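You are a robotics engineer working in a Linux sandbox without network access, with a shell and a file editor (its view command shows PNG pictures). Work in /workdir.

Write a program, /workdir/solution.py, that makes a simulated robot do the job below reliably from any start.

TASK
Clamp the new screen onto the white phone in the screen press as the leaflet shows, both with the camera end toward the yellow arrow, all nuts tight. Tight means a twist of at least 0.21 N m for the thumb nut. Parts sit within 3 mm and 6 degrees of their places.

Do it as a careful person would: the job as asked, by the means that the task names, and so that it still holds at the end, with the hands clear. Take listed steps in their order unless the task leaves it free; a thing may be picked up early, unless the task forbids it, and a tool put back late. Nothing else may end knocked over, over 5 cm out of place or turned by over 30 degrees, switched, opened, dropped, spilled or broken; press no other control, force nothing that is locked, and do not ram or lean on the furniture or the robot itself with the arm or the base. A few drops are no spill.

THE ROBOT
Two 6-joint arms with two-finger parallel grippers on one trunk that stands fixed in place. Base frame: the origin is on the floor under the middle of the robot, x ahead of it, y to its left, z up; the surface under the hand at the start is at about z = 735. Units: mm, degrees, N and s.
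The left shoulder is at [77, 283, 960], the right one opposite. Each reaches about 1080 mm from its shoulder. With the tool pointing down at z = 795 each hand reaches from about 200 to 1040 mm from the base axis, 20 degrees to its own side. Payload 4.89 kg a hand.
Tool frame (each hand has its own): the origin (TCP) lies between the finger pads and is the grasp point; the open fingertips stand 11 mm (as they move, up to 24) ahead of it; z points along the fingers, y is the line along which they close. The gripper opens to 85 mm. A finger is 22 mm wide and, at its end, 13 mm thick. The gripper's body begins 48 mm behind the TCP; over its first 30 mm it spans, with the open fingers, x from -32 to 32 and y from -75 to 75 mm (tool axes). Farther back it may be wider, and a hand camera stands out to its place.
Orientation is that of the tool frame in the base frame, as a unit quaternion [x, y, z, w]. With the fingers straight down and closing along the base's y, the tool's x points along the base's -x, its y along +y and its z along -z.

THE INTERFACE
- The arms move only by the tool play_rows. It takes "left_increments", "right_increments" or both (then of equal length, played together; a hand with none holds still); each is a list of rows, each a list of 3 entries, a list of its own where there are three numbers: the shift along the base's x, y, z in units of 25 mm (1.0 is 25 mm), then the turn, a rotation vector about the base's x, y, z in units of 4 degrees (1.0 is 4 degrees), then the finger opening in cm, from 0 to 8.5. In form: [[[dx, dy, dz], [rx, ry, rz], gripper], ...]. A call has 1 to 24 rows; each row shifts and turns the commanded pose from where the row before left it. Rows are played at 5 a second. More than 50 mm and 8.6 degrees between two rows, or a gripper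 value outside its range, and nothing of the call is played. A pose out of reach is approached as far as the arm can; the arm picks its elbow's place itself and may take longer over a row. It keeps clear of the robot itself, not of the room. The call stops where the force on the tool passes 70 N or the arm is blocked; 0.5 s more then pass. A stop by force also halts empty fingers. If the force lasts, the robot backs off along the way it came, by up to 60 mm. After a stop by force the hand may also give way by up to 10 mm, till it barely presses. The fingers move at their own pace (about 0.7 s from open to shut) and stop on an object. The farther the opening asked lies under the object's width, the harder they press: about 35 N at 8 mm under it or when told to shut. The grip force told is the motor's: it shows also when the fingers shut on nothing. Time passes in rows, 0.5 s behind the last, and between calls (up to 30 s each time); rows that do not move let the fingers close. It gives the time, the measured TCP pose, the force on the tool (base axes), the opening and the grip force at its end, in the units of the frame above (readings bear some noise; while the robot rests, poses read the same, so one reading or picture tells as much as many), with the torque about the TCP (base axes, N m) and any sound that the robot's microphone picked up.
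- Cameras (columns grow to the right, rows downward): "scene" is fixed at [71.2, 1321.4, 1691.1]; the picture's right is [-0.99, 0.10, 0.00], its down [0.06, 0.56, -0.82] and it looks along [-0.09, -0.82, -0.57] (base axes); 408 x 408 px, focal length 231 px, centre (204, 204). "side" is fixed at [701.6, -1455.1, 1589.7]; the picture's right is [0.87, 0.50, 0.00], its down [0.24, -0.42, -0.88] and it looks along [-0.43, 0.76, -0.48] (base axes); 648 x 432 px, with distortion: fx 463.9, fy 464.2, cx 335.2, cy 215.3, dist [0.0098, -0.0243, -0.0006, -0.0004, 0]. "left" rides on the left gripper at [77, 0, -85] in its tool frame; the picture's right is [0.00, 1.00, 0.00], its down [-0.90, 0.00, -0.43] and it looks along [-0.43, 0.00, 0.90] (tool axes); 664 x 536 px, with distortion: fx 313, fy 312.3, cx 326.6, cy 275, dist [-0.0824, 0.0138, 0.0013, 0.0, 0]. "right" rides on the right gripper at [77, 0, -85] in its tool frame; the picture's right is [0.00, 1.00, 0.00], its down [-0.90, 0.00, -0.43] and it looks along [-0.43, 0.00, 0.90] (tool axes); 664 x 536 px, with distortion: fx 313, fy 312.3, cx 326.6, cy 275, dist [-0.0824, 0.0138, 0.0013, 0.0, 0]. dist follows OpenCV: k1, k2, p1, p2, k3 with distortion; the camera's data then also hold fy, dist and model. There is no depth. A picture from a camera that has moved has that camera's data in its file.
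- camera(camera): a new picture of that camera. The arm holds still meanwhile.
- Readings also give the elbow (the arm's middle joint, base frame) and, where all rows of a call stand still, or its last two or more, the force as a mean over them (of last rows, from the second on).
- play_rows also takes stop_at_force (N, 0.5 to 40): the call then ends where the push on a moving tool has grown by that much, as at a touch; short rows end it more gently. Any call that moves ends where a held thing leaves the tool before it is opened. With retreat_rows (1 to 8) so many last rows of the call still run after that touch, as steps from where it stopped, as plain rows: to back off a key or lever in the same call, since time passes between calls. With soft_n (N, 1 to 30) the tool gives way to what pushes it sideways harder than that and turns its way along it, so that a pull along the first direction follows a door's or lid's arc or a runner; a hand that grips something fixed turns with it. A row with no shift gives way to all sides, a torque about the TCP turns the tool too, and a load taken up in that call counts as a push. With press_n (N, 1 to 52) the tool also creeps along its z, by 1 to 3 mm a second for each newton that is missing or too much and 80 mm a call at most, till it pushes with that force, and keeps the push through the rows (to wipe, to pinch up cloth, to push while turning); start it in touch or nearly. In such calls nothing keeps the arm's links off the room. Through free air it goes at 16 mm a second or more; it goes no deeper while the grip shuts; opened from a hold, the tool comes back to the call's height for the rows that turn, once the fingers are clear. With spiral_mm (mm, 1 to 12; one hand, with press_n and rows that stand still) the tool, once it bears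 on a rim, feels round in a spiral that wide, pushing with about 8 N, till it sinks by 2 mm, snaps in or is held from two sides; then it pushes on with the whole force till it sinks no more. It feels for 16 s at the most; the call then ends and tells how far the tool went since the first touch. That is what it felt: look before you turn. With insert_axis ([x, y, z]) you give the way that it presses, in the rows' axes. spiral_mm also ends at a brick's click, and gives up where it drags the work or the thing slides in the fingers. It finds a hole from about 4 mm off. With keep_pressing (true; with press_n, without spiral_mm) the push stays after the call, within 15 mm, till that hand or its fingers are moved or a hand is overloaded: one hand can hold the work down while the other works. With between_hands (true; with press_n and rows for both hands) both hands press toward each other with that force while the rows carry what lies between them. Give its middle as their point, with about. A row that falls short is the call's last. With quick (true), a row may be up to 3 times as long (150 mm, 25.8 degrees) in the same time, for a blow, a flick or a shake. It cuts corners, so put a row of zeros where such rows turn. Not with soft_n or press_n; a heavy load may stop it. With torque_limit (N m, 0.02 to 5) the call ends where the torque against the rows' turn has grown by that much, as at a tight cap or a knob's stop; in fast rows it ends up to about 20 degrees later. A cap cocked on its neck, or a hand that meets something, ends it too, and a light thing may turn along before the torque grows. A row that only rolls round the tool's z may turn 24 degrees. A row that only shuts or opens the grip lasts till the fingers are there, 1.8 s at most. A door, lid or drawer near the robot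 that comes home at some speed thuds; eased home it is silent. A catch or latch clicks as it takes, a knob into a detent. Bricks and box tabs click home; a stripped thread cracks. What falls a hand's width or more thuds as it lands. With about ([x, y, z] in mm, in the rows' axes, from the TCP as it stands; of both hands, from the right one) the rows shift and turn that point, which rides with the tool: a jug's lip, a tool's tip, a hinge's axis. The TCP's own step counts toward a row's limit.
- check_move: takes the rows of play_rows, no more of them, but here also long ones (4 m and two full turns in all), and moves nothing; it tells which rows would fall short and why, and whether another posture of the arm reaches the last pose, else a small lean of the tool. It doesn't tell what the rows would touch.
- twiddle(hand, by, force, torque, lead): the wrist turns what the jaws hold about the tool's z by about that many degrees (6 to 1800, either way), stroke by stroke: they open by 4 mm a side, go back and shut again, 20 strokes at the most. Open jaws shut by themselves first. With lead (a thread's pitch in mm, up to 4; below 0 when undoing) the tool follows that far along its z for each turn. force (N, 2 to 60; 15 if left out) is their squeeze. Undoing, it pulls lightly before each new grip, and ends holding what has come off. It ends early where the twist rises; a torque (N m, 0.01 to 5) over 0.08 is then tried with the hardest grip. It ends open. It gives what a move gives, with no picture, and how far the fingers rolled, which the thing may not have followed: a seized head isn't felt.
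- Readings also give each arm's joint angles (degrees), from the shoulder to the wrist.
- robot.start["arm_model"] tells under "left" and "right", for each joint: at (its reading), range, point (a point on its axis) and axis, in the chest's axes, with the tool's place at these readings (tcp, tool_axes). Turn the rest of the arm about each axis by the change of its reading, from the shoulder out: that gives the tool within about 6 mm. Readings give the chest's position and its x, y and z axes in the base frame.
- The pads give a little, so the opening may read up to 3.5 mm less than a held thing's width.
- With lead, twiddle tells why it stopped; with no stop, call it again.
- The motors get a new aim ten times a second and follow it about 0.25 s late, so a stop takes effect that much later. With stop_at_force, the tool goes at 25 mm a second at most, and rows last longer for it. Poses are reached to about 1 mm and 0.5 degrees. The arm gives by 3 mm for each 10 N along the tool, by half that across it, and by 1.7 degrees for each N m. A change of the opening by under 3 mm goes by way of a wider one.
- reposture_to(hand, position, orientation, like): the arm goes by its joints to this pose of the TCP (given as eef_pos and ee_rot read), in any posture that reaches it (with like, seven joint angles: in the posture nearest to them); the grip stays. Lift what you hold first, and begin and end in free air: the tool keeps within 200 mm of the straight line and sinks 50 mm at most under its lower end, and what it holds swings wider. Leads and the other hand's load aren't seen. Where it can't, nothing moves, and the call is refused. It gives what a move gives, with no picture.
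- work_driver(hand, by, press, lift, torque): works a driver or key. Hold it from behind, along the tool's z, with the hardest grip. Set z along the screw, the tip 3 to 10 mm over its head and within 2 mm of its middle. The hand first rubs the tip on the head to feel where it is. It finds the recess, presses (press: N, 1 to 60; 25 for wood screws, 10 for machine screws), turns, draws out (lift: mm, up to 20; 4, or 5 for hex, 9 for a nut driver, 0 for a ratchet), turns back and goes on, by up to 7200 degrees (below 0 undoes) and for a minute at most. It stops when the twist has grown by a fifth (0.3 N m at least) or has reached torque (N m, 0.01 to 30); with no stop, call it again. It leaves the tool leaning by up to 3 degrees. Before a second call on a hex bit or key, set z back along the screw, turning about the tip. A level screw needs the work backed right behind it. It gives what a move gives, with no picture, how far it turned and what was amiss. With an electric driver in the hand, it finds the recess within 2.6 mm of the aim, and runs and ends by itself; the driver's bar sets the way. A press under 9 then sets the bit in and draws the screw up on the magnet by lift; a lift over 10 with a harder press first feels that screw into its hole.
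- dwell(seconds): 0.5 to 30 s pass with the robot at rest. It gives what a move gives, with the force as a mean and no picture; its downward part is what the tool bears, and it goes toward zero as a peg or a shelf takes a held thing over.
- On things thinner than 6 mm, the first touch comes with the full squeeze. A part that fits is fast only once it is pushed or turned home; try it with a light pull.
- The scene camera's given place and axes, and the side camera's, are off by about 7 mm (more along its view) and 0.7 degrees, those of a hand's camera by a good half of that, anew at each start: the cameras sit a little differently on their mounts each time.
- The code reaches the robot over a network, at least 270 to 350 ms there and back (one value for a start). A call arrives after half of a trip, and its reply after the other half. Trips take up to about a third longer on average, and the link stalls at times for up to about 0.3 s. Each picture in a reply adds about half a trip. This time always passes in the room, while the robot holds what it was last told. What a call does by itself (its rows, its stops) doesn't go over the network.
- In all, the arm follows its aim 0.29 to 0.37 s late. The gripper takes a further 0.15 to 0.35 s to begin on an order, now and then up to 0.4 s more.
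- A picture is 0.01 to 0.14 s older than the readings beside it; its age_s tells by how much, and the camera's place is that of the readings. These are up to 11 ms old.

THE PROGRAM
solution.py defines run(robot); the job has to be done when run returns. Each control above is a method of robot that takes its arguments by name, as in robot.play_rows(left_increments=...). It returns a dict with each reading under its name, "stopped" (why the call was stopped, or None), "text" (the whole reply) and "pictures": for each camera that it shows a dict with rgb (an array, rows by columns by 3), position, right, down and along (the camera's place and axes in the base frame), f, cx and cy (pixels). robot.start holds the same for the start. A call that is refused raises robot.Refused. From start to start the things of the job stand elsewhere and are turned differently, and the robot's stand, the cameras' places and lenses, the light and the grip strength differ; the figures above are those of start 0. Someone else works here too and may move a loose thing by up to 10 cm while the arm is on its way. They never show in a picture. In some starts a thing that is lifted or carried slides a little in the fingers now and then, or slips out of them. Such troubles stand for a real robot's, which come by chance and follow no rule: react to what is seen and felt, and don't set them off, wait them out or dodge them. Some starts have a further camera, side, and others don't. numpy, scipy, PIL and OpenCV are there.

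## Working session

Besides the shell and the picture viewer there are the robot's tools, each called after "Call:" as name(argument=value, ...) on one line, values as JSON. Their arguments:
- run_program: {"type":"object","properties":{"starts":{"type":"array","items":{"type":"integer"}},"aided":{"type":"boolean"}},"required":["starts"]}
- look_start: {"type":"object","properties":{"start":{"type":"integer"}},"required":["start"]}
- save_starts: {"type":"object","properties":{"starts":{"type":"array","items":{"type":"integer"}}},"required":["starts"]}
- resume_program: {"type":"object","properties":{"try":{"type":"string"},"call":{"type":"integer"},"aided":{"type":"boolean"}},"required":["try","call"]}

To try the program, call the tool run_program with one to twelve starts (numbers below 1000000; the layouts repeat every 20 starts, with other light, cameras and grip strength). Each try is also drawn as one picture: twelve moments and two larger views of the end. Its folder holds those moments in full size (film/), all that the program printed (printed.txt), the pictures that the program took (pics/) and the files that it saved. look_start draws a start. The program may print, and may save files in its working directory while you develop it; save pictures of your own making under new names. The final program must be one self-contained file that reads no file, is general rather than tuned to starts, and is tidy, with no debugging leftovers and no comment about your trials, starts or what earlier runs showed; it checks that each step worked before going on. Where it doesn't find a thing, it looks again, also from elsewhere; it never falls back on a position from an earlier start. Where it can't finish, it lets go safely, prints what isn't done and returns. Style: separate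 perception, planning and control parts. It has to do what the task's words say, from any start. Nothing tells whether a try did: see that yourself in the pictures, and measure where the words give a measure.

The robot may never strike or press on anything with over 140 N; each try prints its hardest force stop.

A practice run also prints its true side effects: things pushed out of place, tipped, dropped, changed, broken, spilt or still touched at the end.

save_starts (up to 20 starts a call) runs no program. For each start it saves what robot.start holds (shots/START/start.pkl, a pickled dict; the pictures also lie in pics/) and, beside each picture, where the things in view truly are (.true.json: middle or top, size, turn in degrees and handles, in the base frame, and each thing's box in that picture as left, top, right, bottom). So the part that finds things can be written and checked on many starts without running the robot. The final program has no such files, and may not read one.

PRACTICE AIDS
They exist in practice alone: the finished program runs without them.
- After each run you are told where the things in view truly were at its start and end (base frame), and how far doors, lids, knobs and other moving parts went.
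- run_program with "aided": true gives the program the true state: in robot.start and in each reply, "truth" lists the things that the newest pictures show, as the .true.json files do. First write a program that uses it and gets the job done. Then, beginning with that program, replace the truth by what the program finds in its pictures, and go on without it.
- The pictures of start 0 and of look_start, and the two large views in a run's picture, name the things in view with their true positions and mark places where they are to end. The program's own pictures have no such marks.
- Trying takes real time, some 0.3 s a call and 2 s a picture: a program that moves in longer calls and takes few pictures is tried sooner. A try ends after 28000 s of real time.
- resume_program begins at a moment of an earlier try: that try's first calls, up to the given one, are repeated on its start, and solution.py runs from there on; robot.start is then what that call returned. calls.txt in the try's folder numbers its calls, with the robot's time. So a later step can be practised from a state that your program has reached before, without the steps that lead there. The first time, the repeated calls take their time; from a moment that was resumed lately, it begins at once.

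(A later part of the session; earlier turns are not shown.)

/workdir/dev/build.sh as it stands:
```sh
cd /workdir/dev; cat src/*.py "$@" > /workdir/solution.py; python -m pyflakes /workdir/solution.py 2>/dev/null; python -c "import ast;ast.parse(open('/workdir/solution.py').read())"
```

Call:
run_program(starts=[1,4,8,15], aided=true)

```text
start 1: the program ran to its end; ended at 1452 s after 645 calls; force stops 0; side effects: none; picture: runs/022_start1/film.png
truly, at the start (base frame, mm): screen press base middle [420.0, -110.0, 774.0], turned -90.0 degrees; red rubber bed middle [647.0, 117.0, 743.0], turned 76.0 degrees; white phone body middle [637.0, -3.0, 747.0], turned -94.0 degrees; new screen middle [605.0, -100.0, 745.0], turned -92.0 degrees; yellow rubber pad middle [597.0, -138.0, 747.0], turned -83.0 degrees; pressure plate middle [581.0, -255.0, 748.0], turned -90.0 degrees; cross bar middle [435.0, 118.0, 741.0], turned -89.0 degrees; cross bar middle [435.0, 56.0, 741.0], turned -93.0 degrees; rubber buffer middle [469.0, -241.0, 743.0], turned -39.0 degrees; rubber buffer middle [350.0, 119.0, 743.0], turned -108.0 degrees; rubber buffer middle [522.0, 23.0, 743.0], turned 38.0 degrees; thumb nut middle [624.0, -324.0, 744.0], turned -69.0 degrees; thumb nut middle [402.0, -267.0, 744.0], turned 18.0 degrees; thumb nut middle [418.0, -354.0, 743.0], turned 52.0 degrees; thumb nut middle [352.0, -294.0, 744.0], turned -100.0 degrees; address label middle [473.0, -435.0, 810.0], turned -90.0 degrees
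truly, at the end (base frame, mm): screen press base middle [420.0, -110.0, 774.0], turned -90.0 degrees; red rubber bed middle [419.0, -109.0, 753.0], turned 90.0 degrees; white phone body middle [420.0, -110.0, 759.0], turned -90.0 degrees; new screen middle [420.0, -110.0, 763.0], turned -90.0 degrees; yellow rubber pad middle [420.0, -110.0, 766.0], turned -90.0 degrees; pressure plate middle [420.0, -110.0, 774.0], turned -90.0 degrees; cross bar middle [456.0, -110.0, 783.0], turned 1.0 degrees; cross bar middle [384.0, -109.0, 783.0], turned 180.0 degrees; rubber buffer middle [456.0, -64.0, 793.0], turned -23.0 degrees; rubber buffer middle [350.0, 119.0, 743.0], turned -108.0 degrees; rubber buffer middle [494.0, 42.0, 743.0], turned 33.0 degrees; thumb nut middle [624.0, -324.0, 744.0], turned -69.0 degrees; thumb nut middle [455.0, -64.0, 807.0], turned -132.0 degrees; thumb nut middle [352.0, -294.0, 744.0], turned -100.0 degrees; brown mailer right front ear middle [372.0, -872.0, 738.0], turned to -0.0 degrees (shut 90.0, open 0.0); brown mailer front wall middle [371.0, -760.0, 738.0], turned to 0.0 degrees (shut 90.0, open 0.0)
truly, parts that move: brown mailer front wall turns from 90 (shut) to 0 (open) degrees: 0 at the start, 0 to 0 on the way, 0 at the end; brown mailer right front ear turns from 90 (shut) to 0 (open) degrees: -0 at the start, -0 to -0 on the way, -0 at the end
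Setback with the red bed: dropped on purpose
Setback with the phone: dropped on purpose
Setback with the screen: dropped on purpose
Setback with the yellow pad: dropped on purpose
Setback with the pressure plate: dropped on purpose
Setback with the cross bar: dropped on purpose
Setback with the buffer: dropped on purpose
Setback with the thumb nut: dropped on purpose
The screen is clamped onto the phone and all four nuts are tight.

start 4: the program ran to its end; ended at 1329 s after 644 calls; force stops 0; side effects: none; picture: runs/022_start4/film.png
truly, at the start (base frame, mm): screen press base middle [395.0, -38.0, 774.0], turned -97.0 degrees; red rubber bed middle [555.0, 130.0, 747.0], turned -90.0 degrees; white phone body middle [586.0, 34.0, 747.0], turned -63.0 degrees; new screen middle [349.0, 125.0, 746.0], turned 92.0 degrees; yellow rubber pad middle [602.0, -252.0, 744.0], turned -33.0 degrees; pressure plate middle [399.0, -259.0, 742.0], turned 99.0 degrees; cross bar middle [374.0, 161.0, 741.0], turned -85.0 degrees; cross bar middle [375.0, 113.0, 741.0], turned -90.0 degrees; rubber buffer middle [562.0, 187.0, 743.0], turned 136.0 degrees; rubber buffer middle [432.0, -174.0, 743.0], turned -69.0 degrees; thumb nut middle [535.0, -94.0, 744.0], turned -98.0 degrees; thumb nut middle [511.0, -284.0, 744.0], turned 98.0 degrees; thumb nut middle [365.0, -182.0, 744.0], turned 21.0 degrees; black tray middle [585.0, 346.0, 746.0], turned -90.0 degrees; address label middle [423.0, -385.0, 810.0], turned -90.0 degrees; label feeder middle [466.0, -385.0, 772.0], turned -90.0 degrees
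truly, at the end (base frame, mm): screen press base middle [395.0, -38.0, 774.0], turned -97.0 degrees; red rubber bed middle [395.0, -38.0, 753.0], turned 83.0 degrees; white phone body middle [395.0, -38.0, 759.0], turned -98.0 degrees; new screen middle [394.0, -38.0, 763.0], turned -97.0 degrees; yellow rubber pad middle [395.0, -38.0, 766.0], turned -97.0 degrees; pressure plate middle [395.0, -38.0, 774.0], turned 83.0 degrees; cross bar middle [360.0, -34.0, 783.0], turned -7.0 degrees; cross bar middle [431.0, -43.0, 783.0], turned 172.0 degrees; rubber buffer middle [562.0, 187.0, 743.0], turned 136.0 degrees; thumb nut middle [502.0, -41.0, 744.0], turned -171.0 degrees; brown mailer right front ear middle [321.0, -822.0, 738.0], turned to -0.0 degrees (shut 90.0, open 0.0); mended green phone middle [350.0, -1010.0, 743.0], turned -90.0 degrees; brown mailer front wall middle [320.0, -710.0, 738.0], turned to 0.0 degrees (shut 90.0, open 0.0); brown mailer right wall top middle [402.0, -868.0, 738.0], turned to -0.0 degrees (shut 90.0, open 0.0); brown mailer right inner wall middle [402.0, -901.0, 738.0], turned to -0.0 degrees (shut 90.0, open 0.0); brown mailer right outer wall middle [402.0, -834.0, 738.0], turned to -0.0 degrees (shut 90.0, open 0.0)
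truly, parts that move: brown mailer left inner wall turns from 90 (shut) to 0 (open) degrees: -0 at the start, -0 to -0 on the way, -0 at the end; brown mailer right front ear turns from 90 (shut) to 0 (open) degrees: -0 at the start, -0 to -0 on the way, -0 at the end; brown mailer front wall turns from 90 (shut) to 0 (open) degrees: 0 at the start, 0 to 0 on the way, 0 at the end; brown mailer right wall top turns from 90 (shut) to 0 (open) degrees: -0 at the start, -0 to -0 on the way, -0 at the end; brown mailer right inner wall turns from 90 (shut) to 0 (open) degrees: -0 at the start, -0 to -0 on the way, -0 at the end; brown mailer right outer wall turns from 90 (shut) to 0 (open) degrees: -0 at the start, -0 to -0 on the way, -0 at the end
Setback with the red bed: dropped on purpose
Setback with the phone: dropped on purpose
Setback with the screen: dropped on purpose
Setback with the screen: the hand met something on its way down to the screen
Setback with the yellow pad: dropped on purpose
Setback with the pressure plate: dropped on purpose
Setback with the cross bar: dropped on purpose
Setback with the buffer: dropped on purpose
Setback with the thumb nut: dropped on purpose
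The screen is clamped onto the phone and all four nuts are tight.

start 8: the program ran to its end; ended at 1667 s after 737 calls; force stops 0; side effects: none; picture: runs/022_start8/film.png
truly, at the start (base frame, mm): screen press base middle [322.0, -13.0, 774.0], turned 94.0 degrees; red rubber bed middle [505.0, 177.0, 747.0], turned -89.0 degrees; white phone body middle [489.0, 96.0, 747.0], turned -87.0 degrees; new screen middle [505.0, 0.0, 745.0], turned -90.0 degrees; yellow rubber pad middle [511.0, -46.0, 748.0], turned -13.0 degrees; pressure plate middle [524.0, -200.0, 749.0], turned -128.0 degrees; cross bar middle [358.0, 148.0, 741.0], turned -173.0 degrees; cross bar middle [229.0, 219.0, 741.0], turned -6.0 degrees; rubber buffer middle [427.0, -140.0, 743.0], turned -145.0 degrees; rubber buffer middle [235.0, 119.0, 743.0], turned 8.0 degrees; rubber buffer middle [311.0, 195.0, 743.0], turned 129.0 degrees; rubber buffer middle [494.0, 234.0, 743.0], turned -63.0 degrees; thumb nut middle [249.0, -119.0, 744.0], turned -28.0 degrees; thumb nut middle [393.0, -210.0, 744.0], turned 69.0 degrees; thumb nut middle [317.0, -211.0, 744.0], turned -16.0 degrees; thumb nut middle [343.0, -140.0, 744.0], turned 87.0 degrees
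truly, at the end (base frame, mm): screen press base middle [322.0, -13.0, 774.0], turned 93.0 degrees; red rubber bed middle [321.0, -13.0, 753.0], turned 93.0 degrees; white phone body middle [322.0, -13.0, 759.0], turned 94.0 degrees; new screen middle [321.0, -13.0, 763.0], turned 93.0 degrees; yellow rubber pad middle [322.0, -13.0, 766.0], turned -87.0 degrees; pressure plate middle [322.0, -13.0, 774.0], turned -87.0 degrees; cross bar middle [287.0, -15.0, 783.0], turned -177.0 degrees; cross bar middle [357.0, -11.0, 783.0], turned 3.0 degrees; rubber buffer middle [289.0, -61.0, 793.0], turned -106.0 degrees; rubber buffer middle [235.0, 119.0, 743.0], turned 8.0 degrees; rubber buffer middle [311.0, 195.0, 743.0], turned 129.0 degrees; rubber buffer middle [494.0, 234.0, 743.0], turned -63.0 degrees; thumb nut middle [249.0, -119.0, 744.0], turned -28.0 degrees; thumb nut middle [393.0, -210.0, 744.0], turned 69.0 degrees; thumb nut middle [288.0, -61.0, 807.0], turned -91.0 degrees; thumb nut middle [356.0, -121.0, 744.0], turned 58.0 degrees
Setback with the red bed: dropped on purpose
Setback with the phone: dropped on purpose
Setback with the phone: the fingers did not get down beside the phone
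Setback with the screen: dropped on purpose
Setback with the yellow pad: dropped on purpose
Setback with the yellow pad: the yellow pad slipped out of the fingers
Setback with the pressure plate: dropped on purpose
Setback with the cross bar: dropped on purpose
Setback with the buffer: dropped on purpose
Setback with the buffer: the fingers did not close on the buffer
Setback with the thumb nut: dropped on purpose
The screen is clamped onto the phone and all four nuts are tight.

start 15: the program ran to its end; ended at 1198 s after 564 calls; force stops 0; side effects: none; picture: runs/022_start15/film.png
truly, at the start (base frame, mm): screen press base middle [327.0, 0.0, 774.0], turned -90.0 degrees; red rubber bed middle [495.0, 185.0, 747.0], turned -88.0 degrees; white phone body middle [547.0, 55.0, 748.0], turned 79.0 degrees; new screen middle [505.0, 0.0, 745.0], turned -90.0 degrees; yellow rubber pad middle [535.0, -67.0, 745.0], turned -96.0 degrees; pressure plate middle [524.0, -163.0, 749.0], turned -81.0 degrees; cross bar middle [323.0, 109.0, 741.0], turned -78.0 degrees; cross bar middle [349.0, 175.0, 741.0], turned -79.0 degrees; rubber buffer middle [451.0, 104.0, 743.0], turned -141.0 degrees; rubber buffer middle [253.0, -92.0, 743.0], turned 78.0 degrees; rubber buffer middle [260.0, 177.0, 743.0], turned -104.0 degrees; rubber buffer middle [593.0, 124.0, 743.0], turned -179.0 degrees; thumb nut middle [320.0, -110.0, 744.0], turned 50.0 degrees; thumb nut middle [330.0, -208.0, 744.0], turned 38.0 degrees; thumb nut middle [409.0, -207.0, 744.0], turned -7.0 degrees; thumb nut middle [394.0, -145.0, 744.0], turned 95.0 degrees
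truly, at the end (base frame, mm): screen press base middle [327.0, 0.0, 774.0], turned -90.0 degrees; red rubber bed middle [327.0, 0.0, 753.0], turned -90.0 degrees; white phone body middle [327.0, 0.0, 759.0], turned -90.0 degrees; new screen middle [327.0, 0.0, 763.0], turned -90.0 degrees; yellow rubber pad middle [327.0, 0.0, 766.0], turned -90.0 degrees; pressure plate middle [327.0, 0.0, 774.0], turned -90.0 degrees; cross bar middle [364.0, -1.0, 783.0], turned 180.0 degrees; cross bar middle [291.0, -1.0, 783.0], turned 180.0 degrees; rubber buffer middle [363.0, 45.0, 793.0], turned -173.0 degrees; rubber buffer middle [253.0, -92.0, 743.0], turned 78.0 degrees; rubber buffer middle [335.0, 77.0, 746.0], turned -4.0 degrees; rubber buffer middle [593.0, 124.0, 743.0], turned -179.0 degrees; thumb nut middle [334.0, -60.0, 758.0], turned 50.0 degrees; thumb nut middle [330.0, -208.0, 744.0], turned 38.0 degrees; thumb nut middle [409.0, -207.0, 744.0], turned -7.0 degrees; thumb nut middle [363.0, 46.0, 807.0], turned 23.0 degrees
Setback with the red bed: dropped on purpose
Setback with the phone: dropped on purpose
Setback with the screen: dropped on purpose
Setback with the yellow pad: dropped on purpose
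Setback with the pressure plate: dropped on purpose
Setback with the cross bar: dropped on purpose
Setback with the buffer: dropped on purpose
Setback with the thumb nut: dropped on purpose
The screen is clamped onto the phone and all four nuts are tight.
```

```bash
cd /workdir; for s in 1 4 8 15; do echo "--- $s"; grep -E "TRUTH|SETBACK|Pinch|Push |silhou|FAILED" runs/022_start$s/log.txt | grep -v "on purpose" | grep -v "\-> None" | cut -c1-230; done
```

```text
--- 1
  silhouette red bed (50.0,65.0,15.7) y-3.2 t62.2 down=False q0.78 -> (469.2,-44.6,766.5) y-3.0 t62.2 down=False q0.60
TRUTH 15 red rubber bed [49. 64. 13.] yaw 176 tilt 64 [737.0, 791.0] | seen: [([50.0, 65.0, 16.0], 62, 0.6, 0)] False
  hover pic16 red bed (469.2,-44.6,766.5) y-3.0 t62.2 h-3 tilt28 Pinch c11.5
  Pinch red bed (469.2,-44.6,766.5) y-3.0 t62.2 q0.60 h-3 [0. 0. 0.] tilt28 open25 depth14.0 cost11.5
TRUTH 35 white phone body [77. 36. 30.] yaw -3 tilt 43 [736.0, 826.0] | seen: [] False
  silhouette phone (78.2,36.3,32.1) y-1.7 t42.2 down=False q0.61 -> (497.5,-73.1,783.1) y-2.8 t42.9 down=False q0.95
TRUTH 63 new screen [119.  12.   6.] yaw -3 tilt 19 [737.0, 778.0] | seen: [([118.0, 11.0, 6.0], 16, 0.62, 0)] False
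TRUTH 76 yellow rubber pad [81. 68.  1.] yaw -23 tilt 26 [737.0, 767.0] | seen: [([81.0, 68.0, 1.0], 21, 0.86, 0)] False
  hover pic77 yellow pad (500.1,-41.1,751.5) y156.5 t21.4 h67 tilt0 Push c10.5
  Push yellow pad (500.1,-41.3,751.5) y156.5 t21.4 q0.86 h67 [ 35.78 -15.52   0.  ] tilt0 open0 depth4.0 cost10.5
TRUTH 90 pressure plate [ 52. -75.   2.] yaw 24 tilt 14 [736.0, 771.0] | seen: [([52.0, -77.0, 7.0], 14, 0.97, 0)] False
TRUTH 104 cross bar [111.  -3. -10.] yaw -99 tilt 180 [737.0, 745.0] | seen: [([110.0, -3.0, -6.0], 0, 1.0, 0), ([17.0, 228.0, -6.0], 0, 1.0, 0)] False
--- 4
  silhouette red bed (22.6,-11.8,19.4) y179.8 t13.9 down=False q0.80 -> (416.7,-53.0,770.8) y172.4 t13.9 down=False q0.99
TRUTH 15 red rubber bed [ 23. -12.  17.] yaw 179 tilt 166 [750.0, 786.0] | seen: [([23.0, -12.0, 20.0], 14, 0.99, 0)] False
  silhouette phone (57.0,7.6,21.4) y-4.2 t26.5 down=False q0.63 -> (451.6,-38.0,775.1) y-11.5 t28.6 down=False q0.98
TRUTH 27 white phone body [56. 10. 21.] yaw -3 tilt 29 [755.0, 789.0] | seen: [([56.0, 8.0, 24.0], 29, 0.98, 0)] False
  silhouette screen (5.6,18.7,39.5) y145.6 t26.3 down=False q0.44 -> (403.2,-20.4,791.2) y-43.2 t26.1 down=False q0.96
TRUTH 41 new screen [ 5. 19. 39.] yaw -35 tilt 26 [762.0, 818.0] | seen: [([6.0, 19.0, 40.0], 26, 0.96, 0)] False
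!! SETBACK #215 pic42 q[0.5, 0.55, 0.57, 0.13] the hand met something on its way down to the screen
TRUTH 49 new screen [ 5. 19. 39.] yaw -35 tilt 26 [762.0, 818.0] | seen: [([6.0, 19.0, 40.0], 26, 0.98, 0)] False
TRUTH 64 yellow rubber pad [127. -97.  -4.] yaw 43 tilt 8 [736.0, 758.0] | seen: [([127.0, -98.0, -1.0], 8, 0.99, 0)] False
  silhouette pressure plate (5.6,-31.0,32.2) y2.1 t60.3 down=True q0.67 -> (397.1,-61.1,788.4) y-5.4 t60.3 down=False q0.60
TRUTH 76 pressure plate [  4. -23.  43.] yaw 180 tilt 53 [768.0, 821.0] | seen: [([5.0, -22.0, 37.0], 60, 0.6, 0)] False
  hover pic77 pressure plate (397.1,-61.1,788.4) y-5.4 t60.3 h-5 tilt30 Pinch c6.8
  Pinch pressure plate (397.1,-61.1,788.4) y-5.4 t60.3 q0.60 h-5 [0. 0. 0.] tilt30 open30 depth14.0 cost6.8
  silhouette cross bar (3.6,57.5,14.5) y-145.8 t38.8 down=False q0.60 -> (406.6,17.5,768.0) y-154.5 t35.8 down=False q0.90
TRUTH 96 cross bar [ 4. 54. 14.] yaw -135 tilt 143 [736.0, 794.0] | seen: [([-47.0, 194.0, -6.0], 4, 0.91, 0), ([4.0, 57.0, 17.0], 36, 0.9, 0)] False
TRUTH 121 thumb nut [106.  12.  -7.] yaw -73 tilt 180 [737.0, 751.0] | seen: [([-11.0, -146.0, 0.0], 1, 1.0, 0), ([-135.0, -28.0, -1.0], 8, 0.97, 0), ([148.0, -228.0, -0.0], 1, 0.95, 0), ([108.0, 11.0, -0.0], 18, 0.65, 0)] False
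--- 8
  silhouette red bed (-19.2,-16.8,23.6) y-4.3 t46.2 down=False q0.79 -> (340.0,5.0,774.8) y179.2 t46.2 down=False q0.60
TRUTH 15 red rubber bed [-20. -18.  23.] yaw 175 tilt 48 [750.0, 797.0] | seen: [([-19.0, -17.0, 24.0], 46, 0.6, 0)] False
  hover pic16 red bed (340.0,5.0,774.8) y179.2 t46.2 h-1 tilt44 Pinch c11.1
  Pinch red bed (340.0,5.0,774.8) y179.2 t46.2 q0.60 h-1 [0. 0. 0.] tilt44 open25 depth14.0 cost11.1
TRUTH 35 white phone body [-109.  -68.   -3.] yaw -34 tilt 18 [737.0, 760.0] | seen: [([-110.0, -68.0, 0.0], 17, 0.98, 0)] False
!! SETBACK #177 pic36 q[0.17, 0.17, 0.21, 0.05] the fingers did not get down beside the phone
TRUTH 43 white phone body [-109.  -67.   -3.] yaw -33 tilt 18 [737.0, 760.0] | seen: [([-110.0, -68.0, 0.0], 17, 0.97, 0)] False
  silhouette screen (-43.7,7.2,21.4) y148.2 t8.4 down=False q0.49 -> (365.7,-17.4,772.8) y151.4 t8.3 down=False q0.98
TRUTH 61 new screen [-44.   7.  21.] yaw -32 tilt 8 [761.0, 782.0] | seen: [([-43.0, 7.0, 22.0], 8, 0.98, 0)] False
  silhouette yellow pad (-30.5,-48.4,64.6) y19.8 t1.3 down=False q0.75 -> (348.8,37.0,817.0) y-157.8 t0.1 down=False q0.96
TRUTH 76 yellow rubber pad [-30. -48.  63.] yaw -161 tilt 0 [812.0, 817.0] | seen: [([-30.0, -48.0, 66.0], 0, 0.96, 0)] False
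!! SETBACK #421 pic78 q[0.89, 0.99, 1.0, 0.95] the yellow pad slipped out of the fingers
  silhouette yellow pad (-2.0,0.4,9.2) y-0.6 t1.9 down=True q0.80 -> (322.1,-13.2,768.9) y-176.6 t0.2 down=False q0.99
TRUTH 85 yellow rubber pad [-0.  0. 16.] yaw 180 tilt 0 [764.0, 769.0] | seen: [] True
TRUTH 93 pressure plate [-97.  99.   3.] yaw 163 tilt 6 [742.0, 767.0] | seen: [([-98.0, 99.0, 8.0], 6, 1.0, 0)] False
!! SETBACK #633 pic120 q[0.98, 1.0, 0.96, 0.93] the fingers did not close on the buffer
TRUTH 138 thumb nut [-27. 110.  -7.] yaw -35 tilt 180 [737.0, 751.0] | seen: [([79.0, 101.0, -0.0], 1, 0.99, 0), ([-58.0, 201.0, 0.0], 1, 0.99, 0), ([17.0, 197.0, 0.0], 0, 0.98, 0), ([-27.0, 110.0, -0.0], 19, 0.65, 0)] False
--- 15
TRUTH 15 red rubber bed [116. 123.  -3.] yaw 14 tilt 18 [737.0, 759.0] | seen: [([116.0, 123.0, -3.0], 13, 0.88, 0)] False
  silhouette phone (35.0,6.1,20.0) y5.9 t12.4 down=False q0.63 -> (360.9,7.3,774.1) y6.8 t11.3 down=False q0.95
TRUTH 27 white phone body [35.  8. 20.] yaw 8 tilt 11 [755.0, 788.0] | seen: [([34.0, 7.0, 23.0], 11, 0.95, 0)] False
TRUTH 41 new screen [154.   1.  -6.] yaw -1 tilt 0 [744.0, 746.0] | seen: [([154.0, 1.0, -5.0], 0, 1.0, 0)] False
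TRUTH 54 yellow rubber pad [141. -49.  -4.] yaw -5 tilt 7 [737.0, 758.0] | seen: [([141.0, -49.0, -2.0], 7, 0.99, 0)] False
  silhouette pressure plate (79.3,-18.2,17.7) y-29.0 t29.5 down=True q0.67 -> (408.5,-17.3,776.4) y-29.1 t28.5 down=False q0.99
TRUTH 66 pressure plate [ 79. -17.  22.] yaw -23 tilt 29 [735.0, 810.0] | seen: [([81.0, -17.0, 26.0], 29, 0.99, 0)] False
  silhouette cross bar (20.2,47.0,21.8) y121.3 t32.5 down=False q0.51 -> (346.8,46.7,774.9) y122.0 t37.0 down=False q0.78
TRUTH 78 cross bar [20. 44. 21.] yaw -68 tilt 37 [736.0, 809.0] | seen: [([22.0, 175.0, -6.0], 0, 1.0, 0), ([20.0, 47.0, 24.0], 37, 0.78, 0)] False
  silhouette buffer (8.4,82.1,-4.6) y-178.2 t89.8 down=True q0.44 -> (335.7,70.2,746.2) y-178.2 t89.8 down=False q0.60
TRUTH 92 rubber buffer [ 8. 77. -5.] yaw 86 tilt 90 [733.0, 758.0] | seen: [([-74.0, -92.0, -2.0], 1, 0.96, 0), ([124.0, 105.0, -2.0], 0, 0.95, 0), ([268.0, 124.0, -2.0], 13, 0.88, 0), ([9.0, 70.0, -5.0], 90, 0.6, 0)] False
  silhouette thumb nut (7.8,-59.7,16.0) y-146.7 t10.7 down=False q0.77 -> (333.8,-60.2,764.4) y-148.3 t0.8 down=False q1.00
  silhouette buffer (8.4,81.9,-4.8) y177.2 t89.8 down=True q0.56 -> (334.9,70.0,746.0) y177.2 t89.8 down=False q0.60
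TRUTH 103 thumb nut [  7. -60.   7.] yaw 140 tilt 0 [751.0, 765.0] | seen: [([3.0, -208.0, -0.0], 1, 1.0, 0), ([82.0, -207.0, -0.0], 1, 0.98, 0), ([67.0, -145.0, -0.0], 2, 0.96, 0), ([7.0, -60.0, 14.0], 1, 1.0, 0)] False
```

```bash
cd /workdir; grep -H "slipped out" runs/*/printed.txt | sed 's/Setback with the [a-z ]*: //' | awk -F: '{print $1, $2}' | sed 's#runs/##;s#/printed.txt##' | column -c 200 | head -50; ls runs | cut -d_ -f1 | uniq -c | tr '\n' ' '
```

```text
      1 002       1 003       1 004       4 005       1 006       2 007      10 008       7 009       4 010       1 011      12 012       6 013       1 014       3 015      12 016      12 017      12 018       2 019       2 020       4 021       4 022 bash: column: command not found
```

```bash
cd /workdir; cat dev/src/30_view.py dev/src/40_find.py
```

```text
# =============================================================================
# Perception: cameras and model fitting
# =============================================================================

class Mount:
    """How a hand camera really sits: a lever from the TCP and a twist, in its reported axes."""

    SPREAD = np.array([4.0, 4.0, 7.0, 0.4, 0.4, 0.4])

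    def __init__(self, picture, tool):
        axes = reported_axes(picture)
        self.nominal = np.r_[axes.T @ (np.array(picture["position"]) - tool.p), 0, 0, 0]
        self.values = self.nominal.copy()
        self.calibrated = False


def reported_axes(picture):
    u, _, vt = np.linalg.svd(np.array([picture["right"], picture["down"], picture["along"]]).T)
    return u @ vt


class View:
    """One picture with the geometry that belongs to it; a fixed camera has no tool."""

    def __init__(self, picture, tool=None, opening=None, mount=None):
        self.image = np.asarray(picture["rgb"])[..., :3].astype(np.float32)
        self.focal = np.array([picture["f"], picture.get("fy", picture["f"])])
        self.centre = np.array([picture["cx"], picture["cy"]])
        self.distortion = np.array(picture.get("dist", np.zeros(5)), float)
        self.axes, self.tool = reported_axes(picture), tool or Pose()
        self.mount = mount or Mount(picture, self.tool)
        self.colours = {}
        self.free = np.zeros(self.image.shape[:2], bool)
        self.free[3:-3, 3:-3] = True
        if tool:
            self.free = self.without([tool.apply(block) for block in hand_blocks(opening)], 5)

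    def camera(self, values=None):
        values = self.mount.values if values is None else values
        return Pose(self.axes @ turn(values[3:]), self.tool.p + self.axes @ values[:3])

    def project(self, points, camera=None):
        """Pixels of base-frame points; points out of sight land far outside the picture."""
        local = (camera or self.camera()).inverse().apply(points)
        depth = np.maximum(local[..., 2], 1.0)
        x, y = local[..., 0] / depth, local[..., 1] / depth
        k1, k2, p1, p2, k3 = self.distortion
        r2 = np.minimum(x * x + y * y, 3.0)
        gain = 1 + r2 * (k1 + r2 * (k2 + r2 * k3))
        u = x * gain + 2 * p1 * x * y + p2 * (r2 + 2 * x * x)
        v = y * gain + 2 * p2 * x * y + p1 * (r2 + 2 * y * y)
        return np.clip(np.stack([u, v], -1) * self.focal + self.centre, -4000, 4000)

    def covered_by(self, bodies, margin=0):
        """The mask of the pixels that the given convex bodies cover."""
        covered = np.zeros(self.free.shape, np.uint8)
        for body in bodies:
            between = (body[:, None] + body[None]).reshape(-1, 3) / 2
            cv2.fillConvexPoly(covered, cv2.convexHull(self.project(between).round().astype(np.int32)), 1)
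        return cv2.dilate(covered, np.ones((2 * margin + 1,) * 2, np.uint8)) > 0

    def without(self, bodies, margin=2):
        """The mask of usable pixels, less those that the given convex bodies cover."""
        return self.free & ~self.covered_by(bodies, margin) if len(bodies) else self.free

    def sample(self, pixels, method=cv2.INTER_LINEAR):
        pixels = pixels.astype(np.float32)
        return cv2.remap(self.image, pixels[..., 0], pixels[..., 1], method)

    def shows(self, pixels, mask=None):
        return lookup(pixels, self.free if mask is None else mask)

    def nearest_edges(self, pixels, normals, inside, reach):
        """Offset along each normal to the best colour edge, and that edge's strength."""
        steps = np.arange(-reach - 1, reach + 1.01, 0.5)
        line = pixels[:, None] + steps[None, :, None] * normals[:, None]
        across = 0.7 * (normals[:, ::-1] * [1, -1])[:, None]
        profile = sum(self.sample(line + k * across, method=cv2.INTER_CUBIC) for k in (-1, 0, 1)) / 3
        change = profile[:, 2:] - profile[:, :-2]
        strength = np.linalg.norm(change, axis=2) * (change.sum(2) * inside[:, None] <= 0)
        before, here, after = strength[:, :-2], strength[:, 1:-1], strength[:, 2:]
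        steps = steps[2:-2]
        merit = np.where((here >= before) & (here > after), here * np.exp(-(steps / reach) ** 2), 0)
        best = (np.arange(len(pixels)), merit.argmax(1))
        bend = np.minimum(before[best] - 2 * here[best] + after[best], -1e-6)
        offset = steps[best[1]] + np.clip(0.25 * (before[best] - after[best]) / bend, -0.25, 0.25)
        return offset, np.where(merit[best] > 0, here[best], 0)


class Match:
    """The edge points of a thing paired with the edges that one view shows."""

    MIN_STRENGTH = 9.0

    def __init__(self, kind, pose, view, mask, reach):
        camera = view.camera()
        points, outward = pose.apply(kind.edges[:, :3]), kind.edges[:, 3:6] @ pose.R.T
        pixels = view.project(points, camera)
        along = view.project(points + 0.1 * np.cross(pose.R[:, 2], outward), camera) - pixels
        normals = along[:, ::-1] * [-1, 1] / (np.linalg.norm(along, axis=1, keepdims=True) + 1e-9)
        facing = ((camera.p - points) * outward).sum(1)
        expected = view.shows(pixels, mask) & (facing * kind.edges[:, 7] >= 0)
        offset, strength = view.nearest_edges(pixels, normals, kind.edges[:, 6], reach)
        found = expected & (strength > self.MIN_STRENGTH)
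        self.view, self.expected, self.found = view, expected, found
        self.points, self.normals = kind.edges[found, :3], normals[found]
        self.targets = (pixels + offset[:, None] * normals)[found]

    def errors(self, pose, mount_values=None):
        pixels = self.view.project(pose.apply(self.points), self.view.camera(mount_values))
        return ((pixels - self.targets) * self.normals).sum(1)

    def agreeing(self, pose):
        """For each edge point, whether the view shows an edge just there."""
        close = self.found.copy()
        close[self.found] = np.abs(self.errors(pose)) < 0.9
        return close


WIDE, NARROW = (7, 5, 3, 2, 1.5, 1.5), (3, 2, 1.5, 1.5)
LOOSE = (20, 20, 8, 10, 10, 20)
LEVEL = (20, 20, 0.01, 0.01, 0.01, 20)
UPRIGHT = (20, 20, 10, 0.01, 0.01, 20)
NEARLY_LEVEL = (20, 20, 0.2, 1, 1, 20)
STEADY = (1.5, 1.5, 0.1, 0.1, 0.1, 1.5)
SEATED = (1, 1, 0.5, 0.3, 0.3, 2)
ON_THREAD = (0.3, 0.3, 5, 1, 1, 20)


def fit_pose(kind, guess, views, spread=LOOSE, reaches=WIDE, hidden_by=(), mount=None):
    """Refine a pose on the edges in the views; `spread` is how far each of its six
    coordinates may be off. With `mount`, that camera is calibrated along with it.
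    The quality of the resulting thing is the share of its edges that the views show."""
    masks = [view.without(hidden_by) for view in views]
    weight = 1 / np.r_[spread, Mount.SPREAD if mount else []]
    state = np.r_[np.zeros(6), mount.values - mount.nominal if mount else []]

    def errors(matches, x):
        pose = guess.nudged(x[:6])
        return np.concatenate([m.errors(pose, mount.nominal + x[6:] if mount else None) for m in matches])

    for reach in reaches:
        matches = [Match(kind, guess.nudged(state[:6]), view, mask, reach) for view, mask in zip(views, masks)]
        error = errors(matches, state)
        slope = np.array([errors(matches, state + 0.01 * unit) - error for unit in np.eye(len(state))]).T / 0.01
        step = np.zeros(len(state))
        for scale in (1.0, 0.6, 0.4, 0.3, 0.25):
            trust = 1 / (1 + ((error + slope @ step) / (scale * reach)) ** 2)
            step = -np.linalg.solve((slope.T * trust) @ slope + np.diag(weight ** 2),
                                    (slope.T * trust) @ error + weight ** 2 * state)
        state = state + step
        if mount:
            mount.values = mount.nominal + state[6:]
    pose = guess.nudged(state[:6])
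    agreeing, expected = np.sum([(m.agreeing(pose).sum(), m.expected.sum()) for m in matches], axis=0)
    return Thing(kind, pose, agreeing / max(expected, 12))


# =============================================================================
# Perception: finding the mat and the things on it
# =============================================================================

class Grid:
    """A level grid of points, to lay pictures out as seen from above."""

    def __init__(self, frame, size, step):
        self.frame, self.step = frame, step
        self.half = np.ceil(np.array(size) / 2 / step).astype(int)
        xs, ys = np.meshgrid(*[np.arange(-n, n + 1) * step for n in self.half])
        self.points = frame.apply(np.stack([xs, ys, np.zeros_like(xs)], -1))
        self.shape = xs.shape

    def cells(self, points):
        """Column and row of base-frame points."""
        return (points[..., :2] - self.frame.p[:2]) @ self.frame.R[:2, :2] / self.step + self.half

    def cover(self, outline):
        mask = np.zeros(self.shape, np.uint8)
        cv2.fillConvexPoly(mask, cv2.convexHull((self.cells(outline) * 16).round().astype(np.int32)), 1, shift=4)
        return mask > 0

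    def disc(self, radius):
        return cv2.getStructuringElement(cv2.MORPH_ELLIPSE, (2 * int(round(radius / self.step)) + 1,) * 2)

    def without_specks(self, mask, radius):
        return cv2.morphologyEx(mask.astype(np.uint8), cv2.MORPH_OPEN, self.disc(radius)) > 0


MIN_QUALITY = 0.6       # under this, a sighting is not believed
MAT_COLOUR = np.array([84.0, 140.0, 194.0])
ANY_HUE = (-60, 300)
COLOURS = {  # ranges of hue, saturation and value, once the light is evened out on the mat
    "blue": [(195, 232, 0.3, 1, 0.12, 9)],
    "wood": [(12, 45, 0.25, 0.8, 0.25, 9)],
    "red": [(-14, 12, 0.35, 1, 0.45, 9)],
    "orange": [(10, 34, 0.4, 1, 0.6, 9), (25, 50, 0.2, 0.44, 0.82, 9)],       # plain, and with a gleam on it
    "yellow": [(37, 85, 0.2, 1, 0.5, 9)],
    "green": [(90, 170, 0.15, 1, 0.3, 9)],
    "brass": [(35, 100, 0.2, 1, 0.55, 9), (*ANY_HUE, 0, 0.25, 0.72, 9)],
    "pale": [(*ANY_HUE, 0, 0.27, 0.6, 9)],
    "grey": [(*ANY_HUE, 0, 0.3, 0.2, 0.62)],
    "rubber": [(*ANY_HUE, 0, 0.35, 0.2, 0.45)],
    "dark": [(*ANY_HUE, 0, 0.4, 0, 0.8)]}


def hue_saturation_value(image):
    smooth = cv2.GaussianBlur(image.astype(np.float32), (0, 0), 0.6)
    hue, saturation, value = cv2.split(cv2.cvtColor(smooth / 255, cv2.COLOR_RGB2HSV))
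    return np.dstack([(hue + 60) % 360 - 60, saturation, value])


def in_range(channels, limits):
    return cv2.inRange(channels, limits[::2], limits[1::2]) > 0


def mat_pixels(view):
    return in_range(hue_saturation_value(view.image), (198, 228, 0.47, 1, 0.15, 9)) & view.free


def colour_mask(view, colour):
    """The pixels of a view that have the named colour."""
    if not view.colours:
        mat = mat_pixels(view)
        gain = MAT_COLOUR / np.median(view.image[mat], axis=0) if mat.sum() > 2000 else 1.0
        channels = hue_saturation_value(view.image * gain)
        for name, ranges in COLOURS.items():
            view.colours[name] = np.any([in_range(channels, limits) for limits in ranges], axis=0)
    return view.colours[colour]


def find_mat(views, level):
    """The rough pose of the blue mat, or None."""
    grid = Grid(Pose(p=(600, 0, level)), (1200, 2000), 4.0)
    blue = np.any([lookup(view.project(grid.points), mat_pixels(view)) for view in views], axis=0)
    blue = cv2.morphologyEx(grid.without_specks(blue, 4).astype(np.uint8), cv2.MORPH_CLOSE, grid.disc(30))
    _, labels, stats, _ = cv2.connectedComponentsWithStats(blue)
    areas = stats[1:, cv2.CC_STAT_AREA] * grid.step ** 2
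    if not len(areas) or areas.max() < 150 ** 2:
        return None
    centre, size, yaw = cv2.minAreaRect(grid.points[labels == areas.argmax() + 1][:, :2].astype(np.float32))
    return Pose.level(*centre, level, wrap(yaw + 90 * (size[0] > size[1]), 180))


def fit_mat(guess, press, views, hidden_by):
    """The mat's exact pose, turned so that its ribs are on the half where the press does not stand."""
    if guess.inverse().apply(press.p)[0] > 0:
        guess = guess.nudged(HALF_TURN)
    return fit_pose(MAT, guess, views, LEVEL, (5, 4) + NARROW, hidden_by).pose


class TopView:
    """What several views show on one level plane, as the share of each colour in each cell."""

    def __init__(self, views, frame, size):
        self.views, self.grid, self.maps = views, Grid(frame, size, 2.0), {}
        self.pixels = [view.project(self.grid.points) for view in views]
        self.weights = []
        for view, pixels in zip(views, self.pixels):
            ray = view.camera().p - self.grid.points
            steep = ray[..., 2] / np.linalg.norm(ray, axis=-1)
            self.weights.append(view.shows(pixels) * steep ** 6)
        self.total = np.sum(self.weights, axis=0)

    def share(self, colour):
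        if colour not in self.maps:
            votes = sum(weight * lookup(pixels, colour_mask(view, colour))
                        for view, pixels, weight in zip(self.views, self.pixels, self.weights))
            share = np.where(self.total > 0, votes / (self.total + 1e-9), 0.3).astype(np.float32)
            self.maps[colour] = cv2.GaussianBlur(share, (0, 0), 0.7)
        return self.maps[colour]

    def proposals(self, kind):
        """Poses at which the colours look like this kind of thing, best first."""
        grid, stride, border = self.grid, 1 if kind.width < 40 else 2, int(kind.length / 2)
        painted = np.max([self.share(colour) for _, colour, weight in kind.patches if weight > 0], axis=0)
        reach = max(1, int(kind.width / grid.step / 1.5)) | 1
        seeds = np.argwhere(cv2.blur(painted, (reach, reach))[::stride, ::stride] > 0.45)[:, ::-1] * stride
        strides = np.array([1, grid.shape[1] + 2 * border])
        places = (seeds + border) @ strides
        yaws = [0] if kind.is_round else np.arange(0, kind.symmetry, 5)
        scores = np.ones((len(yaws), len(seeds)), np.float32)
        for points, colour, weight in kind.patches[::-1]:
            layer = np.pad(self.share(colour), border, constant_values=0.3).ravel()
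            for row, yaw in zip(scores, yaws):
                alive = row > 0.45
                offsets = np.rint(points[:32] @ turn([0, 0, yaw])[:2, :2].T / grid.step).astype(int) @ strides
                share = layer[offsets[:, None] + places[alive]].mean(0).clip(0, 1)
                row[alive] *= (share if weight > 0 else 1 + weight * share) ** (1.5 / len(kind.patches))
        off_mat = -within(MAT.outline, (seeds - grid.half) * grid.step)
        scores = (scores > 0.45) * (scores + 0.1 * (off_mat < 25))
        while scores.any():
            best, seed = np.unravel_index(scores.argmax(), scores.shape)
            place = grid.points[seeds[seed, 1], seeds[seed, 0]]
            yield Pose.level(*place, grid.frame.yaw + yaws[best])
            apart = (seeds - seeds[seed]) * grid.step @ turn([0, 0, yaws[best]])[:2, :2]
            scores[:, (abs(apart) < (0.7 * kind.length, 0.7 * kind.width)).all(1)] = 0


def colour_share(colour, points, views, masks):
    """The share of the points that the views show in a colour; None if too few of them are in sight."""
    hits = []
    for view, mask in zip(views, masks):
        pixels = view.project(points)
        hits.extend(lookup(pixels[view.shows(pixels, mask)], colour_mask(view, colour)))
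    return np.mean(hits) if len(hits) > 0.2 * len(points) else None


def colour_score(kind, pose, views, hidden_by=()):
    """The share of sample points with the right colour, in the patch where it is lowest."""
    if kind is PRESS:
        hidden_by = [*hidden_by, *(part.body(1) for part in uprights(pose))]
    masks, shares = [view.without(hidden_by) for view in views], []
    for points, colour, weight in kind.patches:
        share = colour_share(colour, pose.apply(lifted(points, 0)), views, masks)
        if share is not None:
            shares.append(share if weight > 0 else 1 + 0.7 * weight * share)
    return min(shares, default=0.0)


def share_in_sight(thing, view, mask=None):
    return view.shows(view.project(thing.pose.apply(thing.kind.edges[:, :3])), mask).mean()


def screen_faces_forward(pose, views):
    """Whether the screen's lens and slot are at the pose's +x end rather than at the other."""
    def darkness(end):
        contrast = []
        for view in views:
            marks, frame = (view.project(end.apply(lifted(SCREEN_MARKS + (dx, 0), 0))) for dx in (0, 5.5))
            if view.shows(marks).all() and view.shows(frame).all():
                dark, light = (view.sample(pixels[None])[0].mean() for pixels in (marks, frame))
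                contrast.append(1 - dark / max(light, 1))
        return np.mean(contrast) if contrast else 0.15

    return darkness(pose) >= darkness(pose.nudged(HALF_TURN))


def confirm(kind, guess, views, spread, reaches=WIDE, hidden_by=()):
    """The thing fitted from a guess, with a quality from its edges and its colours."""
    views = [view for view in views if share_in_sight(Thing(kind, guess), view) > 0.25]
    if not views:
        return Thing(kind, guess, 0.0)
    fit = fit_pose(kind, guess, views, spread, reaches, hidden_by)
    pose = fit.pose
    if kind is SCREEN and not screen_faces_forward(pose, views):
        pose = pose.nudged(HALF_TURN)
    return Thing(kind, pose, fit.quality * min(1.0, colour_score(kind, pose, views, hidden_by) / 0.7))


def confirm_loose(kind, guess, views, hidden_by):
    """As `confirm`, for a part that may lie aslant on something."""
    stereo = sum(share_in_sight(Thing(kind, guess), view) > 0.5 for view in views) > 1
    spread = LOOSE if stereo or kind in LAYERS else NEARLY_LEVEL
    best = confirm(kind, guess, views, spread, WIDE, hidden_by)
    if kind in LAYERS and 0.15 < best.quality < 0.88:
        level = best.pose.levelled()
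        for roll, pitch in (12, 0), (-12, 0), (0, 9), (0, -9):
            other = confirm(kind, level.nudged([0, 0, 2, roll, pitch, 0]), views, spread, WIDE, hidden_by)
            if other.quality > best.quality + 0.03:
                best = other
    return best


def follow(thing, views, hidden_by):
    """A known thing as new views show it; it keeps its height and slant unless it has moved."""
    steady = confirm(thing.kind, thing.pose, views, STEADY, NARROW, hidden_by)
    if steady.quality > 0.85:
        return steady
    moved = confirm_loose(thing.kind, thing.pose, views, hidden_by)
    if moved.quality > max(steady.quality + 0.05, MIN_QUALITY):
        return moved
    if steady.quality < MIN_QUALITY and colour_score(thing.kind, thing.pose, views, hidden_by) > 0.45:
        return Thing(thing.kind, thing.pose, MIN_QUALITY)
    return steady


class Silhouette:
    """Finds a part that may lie in any way, as the pose in which it best covers what is strange in the views.
    `backdrops` has two masks for each view: the pixels that look as they would without it, and those that do not."""

    # how many poses go on, how far they are varied, and at how many points they are judged
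    STAGES = [(400, 9, 64), (150, 6, 96), (60, 4, 128), (20, 2.5, 256), (8, 1.5, 512), (3, 0.8, 1024)]

    def __init__(self, kind, views, backdrops, floor):
        self.kind, self.views, self.floor = kind, views, floor
        self.random = np.random.default_rng(0)
        points, self.normals, colours = kind.skin
        self.points = points + kind.height / 2 * UP
        colours = np.where(np.isin(colours, (HOLE, "rubber")), "dark", colours)
        names, self.colours = np.unique(colours, return_inverse=True)
        self.evidence = [np.array([self.weigh(colour_mask(view, name), *backdrop) for name in names])
                         for view, backdrop in zip(views, backdrops)]

    @staticmethod
    def weigh(has_colour, usual, strange):
        """From -1 to 1, how far each pixel speaks for a spot of one colour being seen there."""
        votes = strange * (0.5 + 0.5 * has_colour) - (usual & ~has_colour)
        return cv2.GaussianBlur(votes.astype(np.float32), (0, 0), 1.0)

    def scores(self, axes, middles, count):
        """For many poses at once: the evidence within the outline, and the size of the outline in the views."""
        points = self.points[:count] @ axes.transpose(0, 2, 1) + middles[:, None]
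        score, size = -0.02 * np.maximum(0, self.floor - points[..., 2].min(1)), 0.0
        for view, evidence in zip(self.views, self.evidence):
            rays = view.camera().p - middles
            rays = np.einsum("nij,ni->nj", axes, rays / np.linalg.norm(rays, axis=1, keepdims=True))
            facing, pixels = np.maximum(0, rays @ self.normals[:count].T), view.project(points)
            columns, rows = np.moveaxis(np.clip(np.rint(pixels), 0, np.array(view.free.shape[::-1]) - 1), -1, 0)
            score += (facing * evidence[self.colours[:count], rows.astype(int), columns.astype(int)]).mean(1)
            size += (facing * view.shows(pixels)).mean(1)
        return score, size

    def starts(self, mat):
        """Random poses near the places over the mat that look strange from all sides, the best first."""
        corner = np.array([MAT.length / 2 + 30, MAT.width / 2 + 30, 45])
        places = mat.raised(45).apply(self.random.uniform(-corner, corner, (200000, 3)))
        votes = sum(lookup(view.project(places), evidence.max(0)) for view, evidence in zip(self.views, self.evidence))
        middles = self.random.choice(places[np.argsort(-votes)[:int(4 * self.kind.length)]], 12000)
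        middles += self.random.normal(0, np.array([0.12, 0.12, 0.05]) * self.kind.length, middles.shape)
        axes = Rotation.from_quat(self.random.normal(size=(len(middles), 4))).as_matrix()
        order = np.argsort(-self.scores(axes, middles, 64)[0])
        return axes[order], middles[order]

    def improve(self, axes, middles, spread, count):
        """For each pose the best of some random changes of it, sorted from the best on."""
        tries, turning = 120000 // (len(axes) * count) + 2, 120 / np.sqrt(self.kind.length * self.kind.width)
        steps = self.random.normal(0, spread, (tries * len(axes), 6))
        steps[:len(axes)] = 0
        axes = turn(turning * steps[:, :3]) @ np.tile(axes, (tries, 1, 1))
        middles = 0.6 * steps[:, 3:] + np.tile(middles, (tries, 1))
        scores = self.scores(axes, middles, count)[0].reshape(tries, -1)
        chosen = np.ravel_multi_index((scores.argmax(0), np.arange(scores.shape[1])), scores.shape)
        chosen = chosen[np.argsort(-scores.max(0))]
        return axes[chosen], middles[chosen]

    def search(self, mat):
        """The best fitting thing and its score; its quality is the share of its outline that is borne out."""
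        axes, middles = self.starts(mat)
        for keep, spread, count in self.STAGES:
            for _ in range(2):
                axes, middles = self.improve(axes[:keep], middles[:keep], spread, count)
        (score,), (size,) = self.scores(axes[:1], middles[:1], len(self.points))
        pose = Pose(axes[0], middles[0]).advanced(self.kind.height / 2)
        return Thing(self.kind, pose, score / max(size, 0.3)), score


def share_shown_over(thing, other, views):
    """How much of a thing's outline shows where it crosses another thing; None if out of sight."""
    crossing = within(other.footprint(), thing.pose.apply(thing.kind.edges[:, :3])) > 1.5
    matches = [Match(thing.kind, thing.pose, view, view.free, 1.5) for view in views]
    expected = sum(match.expected[crossing].sum() for match in matches)
    return sum(match.agreeing(thing.pose)[crossing].sum() for match in matches) / expected if expected > 3 else None


def coincide(one, other):
    """Whether two sightings can only be one and the same thing."""
    if one.kind is not other.kind and not (one.kind in LAYERS and other.kind in LAYERS):
        return False
    shared = one.overlap(other)[0] / (one.kind.length * one.kind.width)
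    return shared > (0.4 if one.kind is other.kind else 0.8)
```

```bash
cd /workdir; grep -H -i "slipped out" runs/*/printed.txt | sed 's/Setback with the [a-z ]*: //;s#runs/##;s#/printed.txt##;s/ slipped out of the fingers//' | tr '\n' ';'; echo; grep -l -i "slipped out" runs/*/printed.txt | wc -l
```

```text
010_start78:thumb nut: the thumb nut;010_start78:thumb nut: the thumb nut;010_start78:thumb nut: the thumb nut;010_start78:    raise Setback(f"the {kind.name}");010_start78:<run_path>.Setback: the thumb nut;012_start103:the cross bar;012_start106:the screen;012_start109:the pressure plate;016_start114:the yellow pad;016_start126:the phone;016_start128:the red bed;017_start0:the yellow pad;017_start10:the yellow pad;017_start11:the pressure plate;018_start129:the screen;018_start133:the red bed;018_start133:the red bed;021_start133:the red bed;021_start133:the phone;022_start8:the yellow pad;
14
```

```bash
cd /workdir; bash dev/build.sh dbg.py
```

```text
(no output)
```

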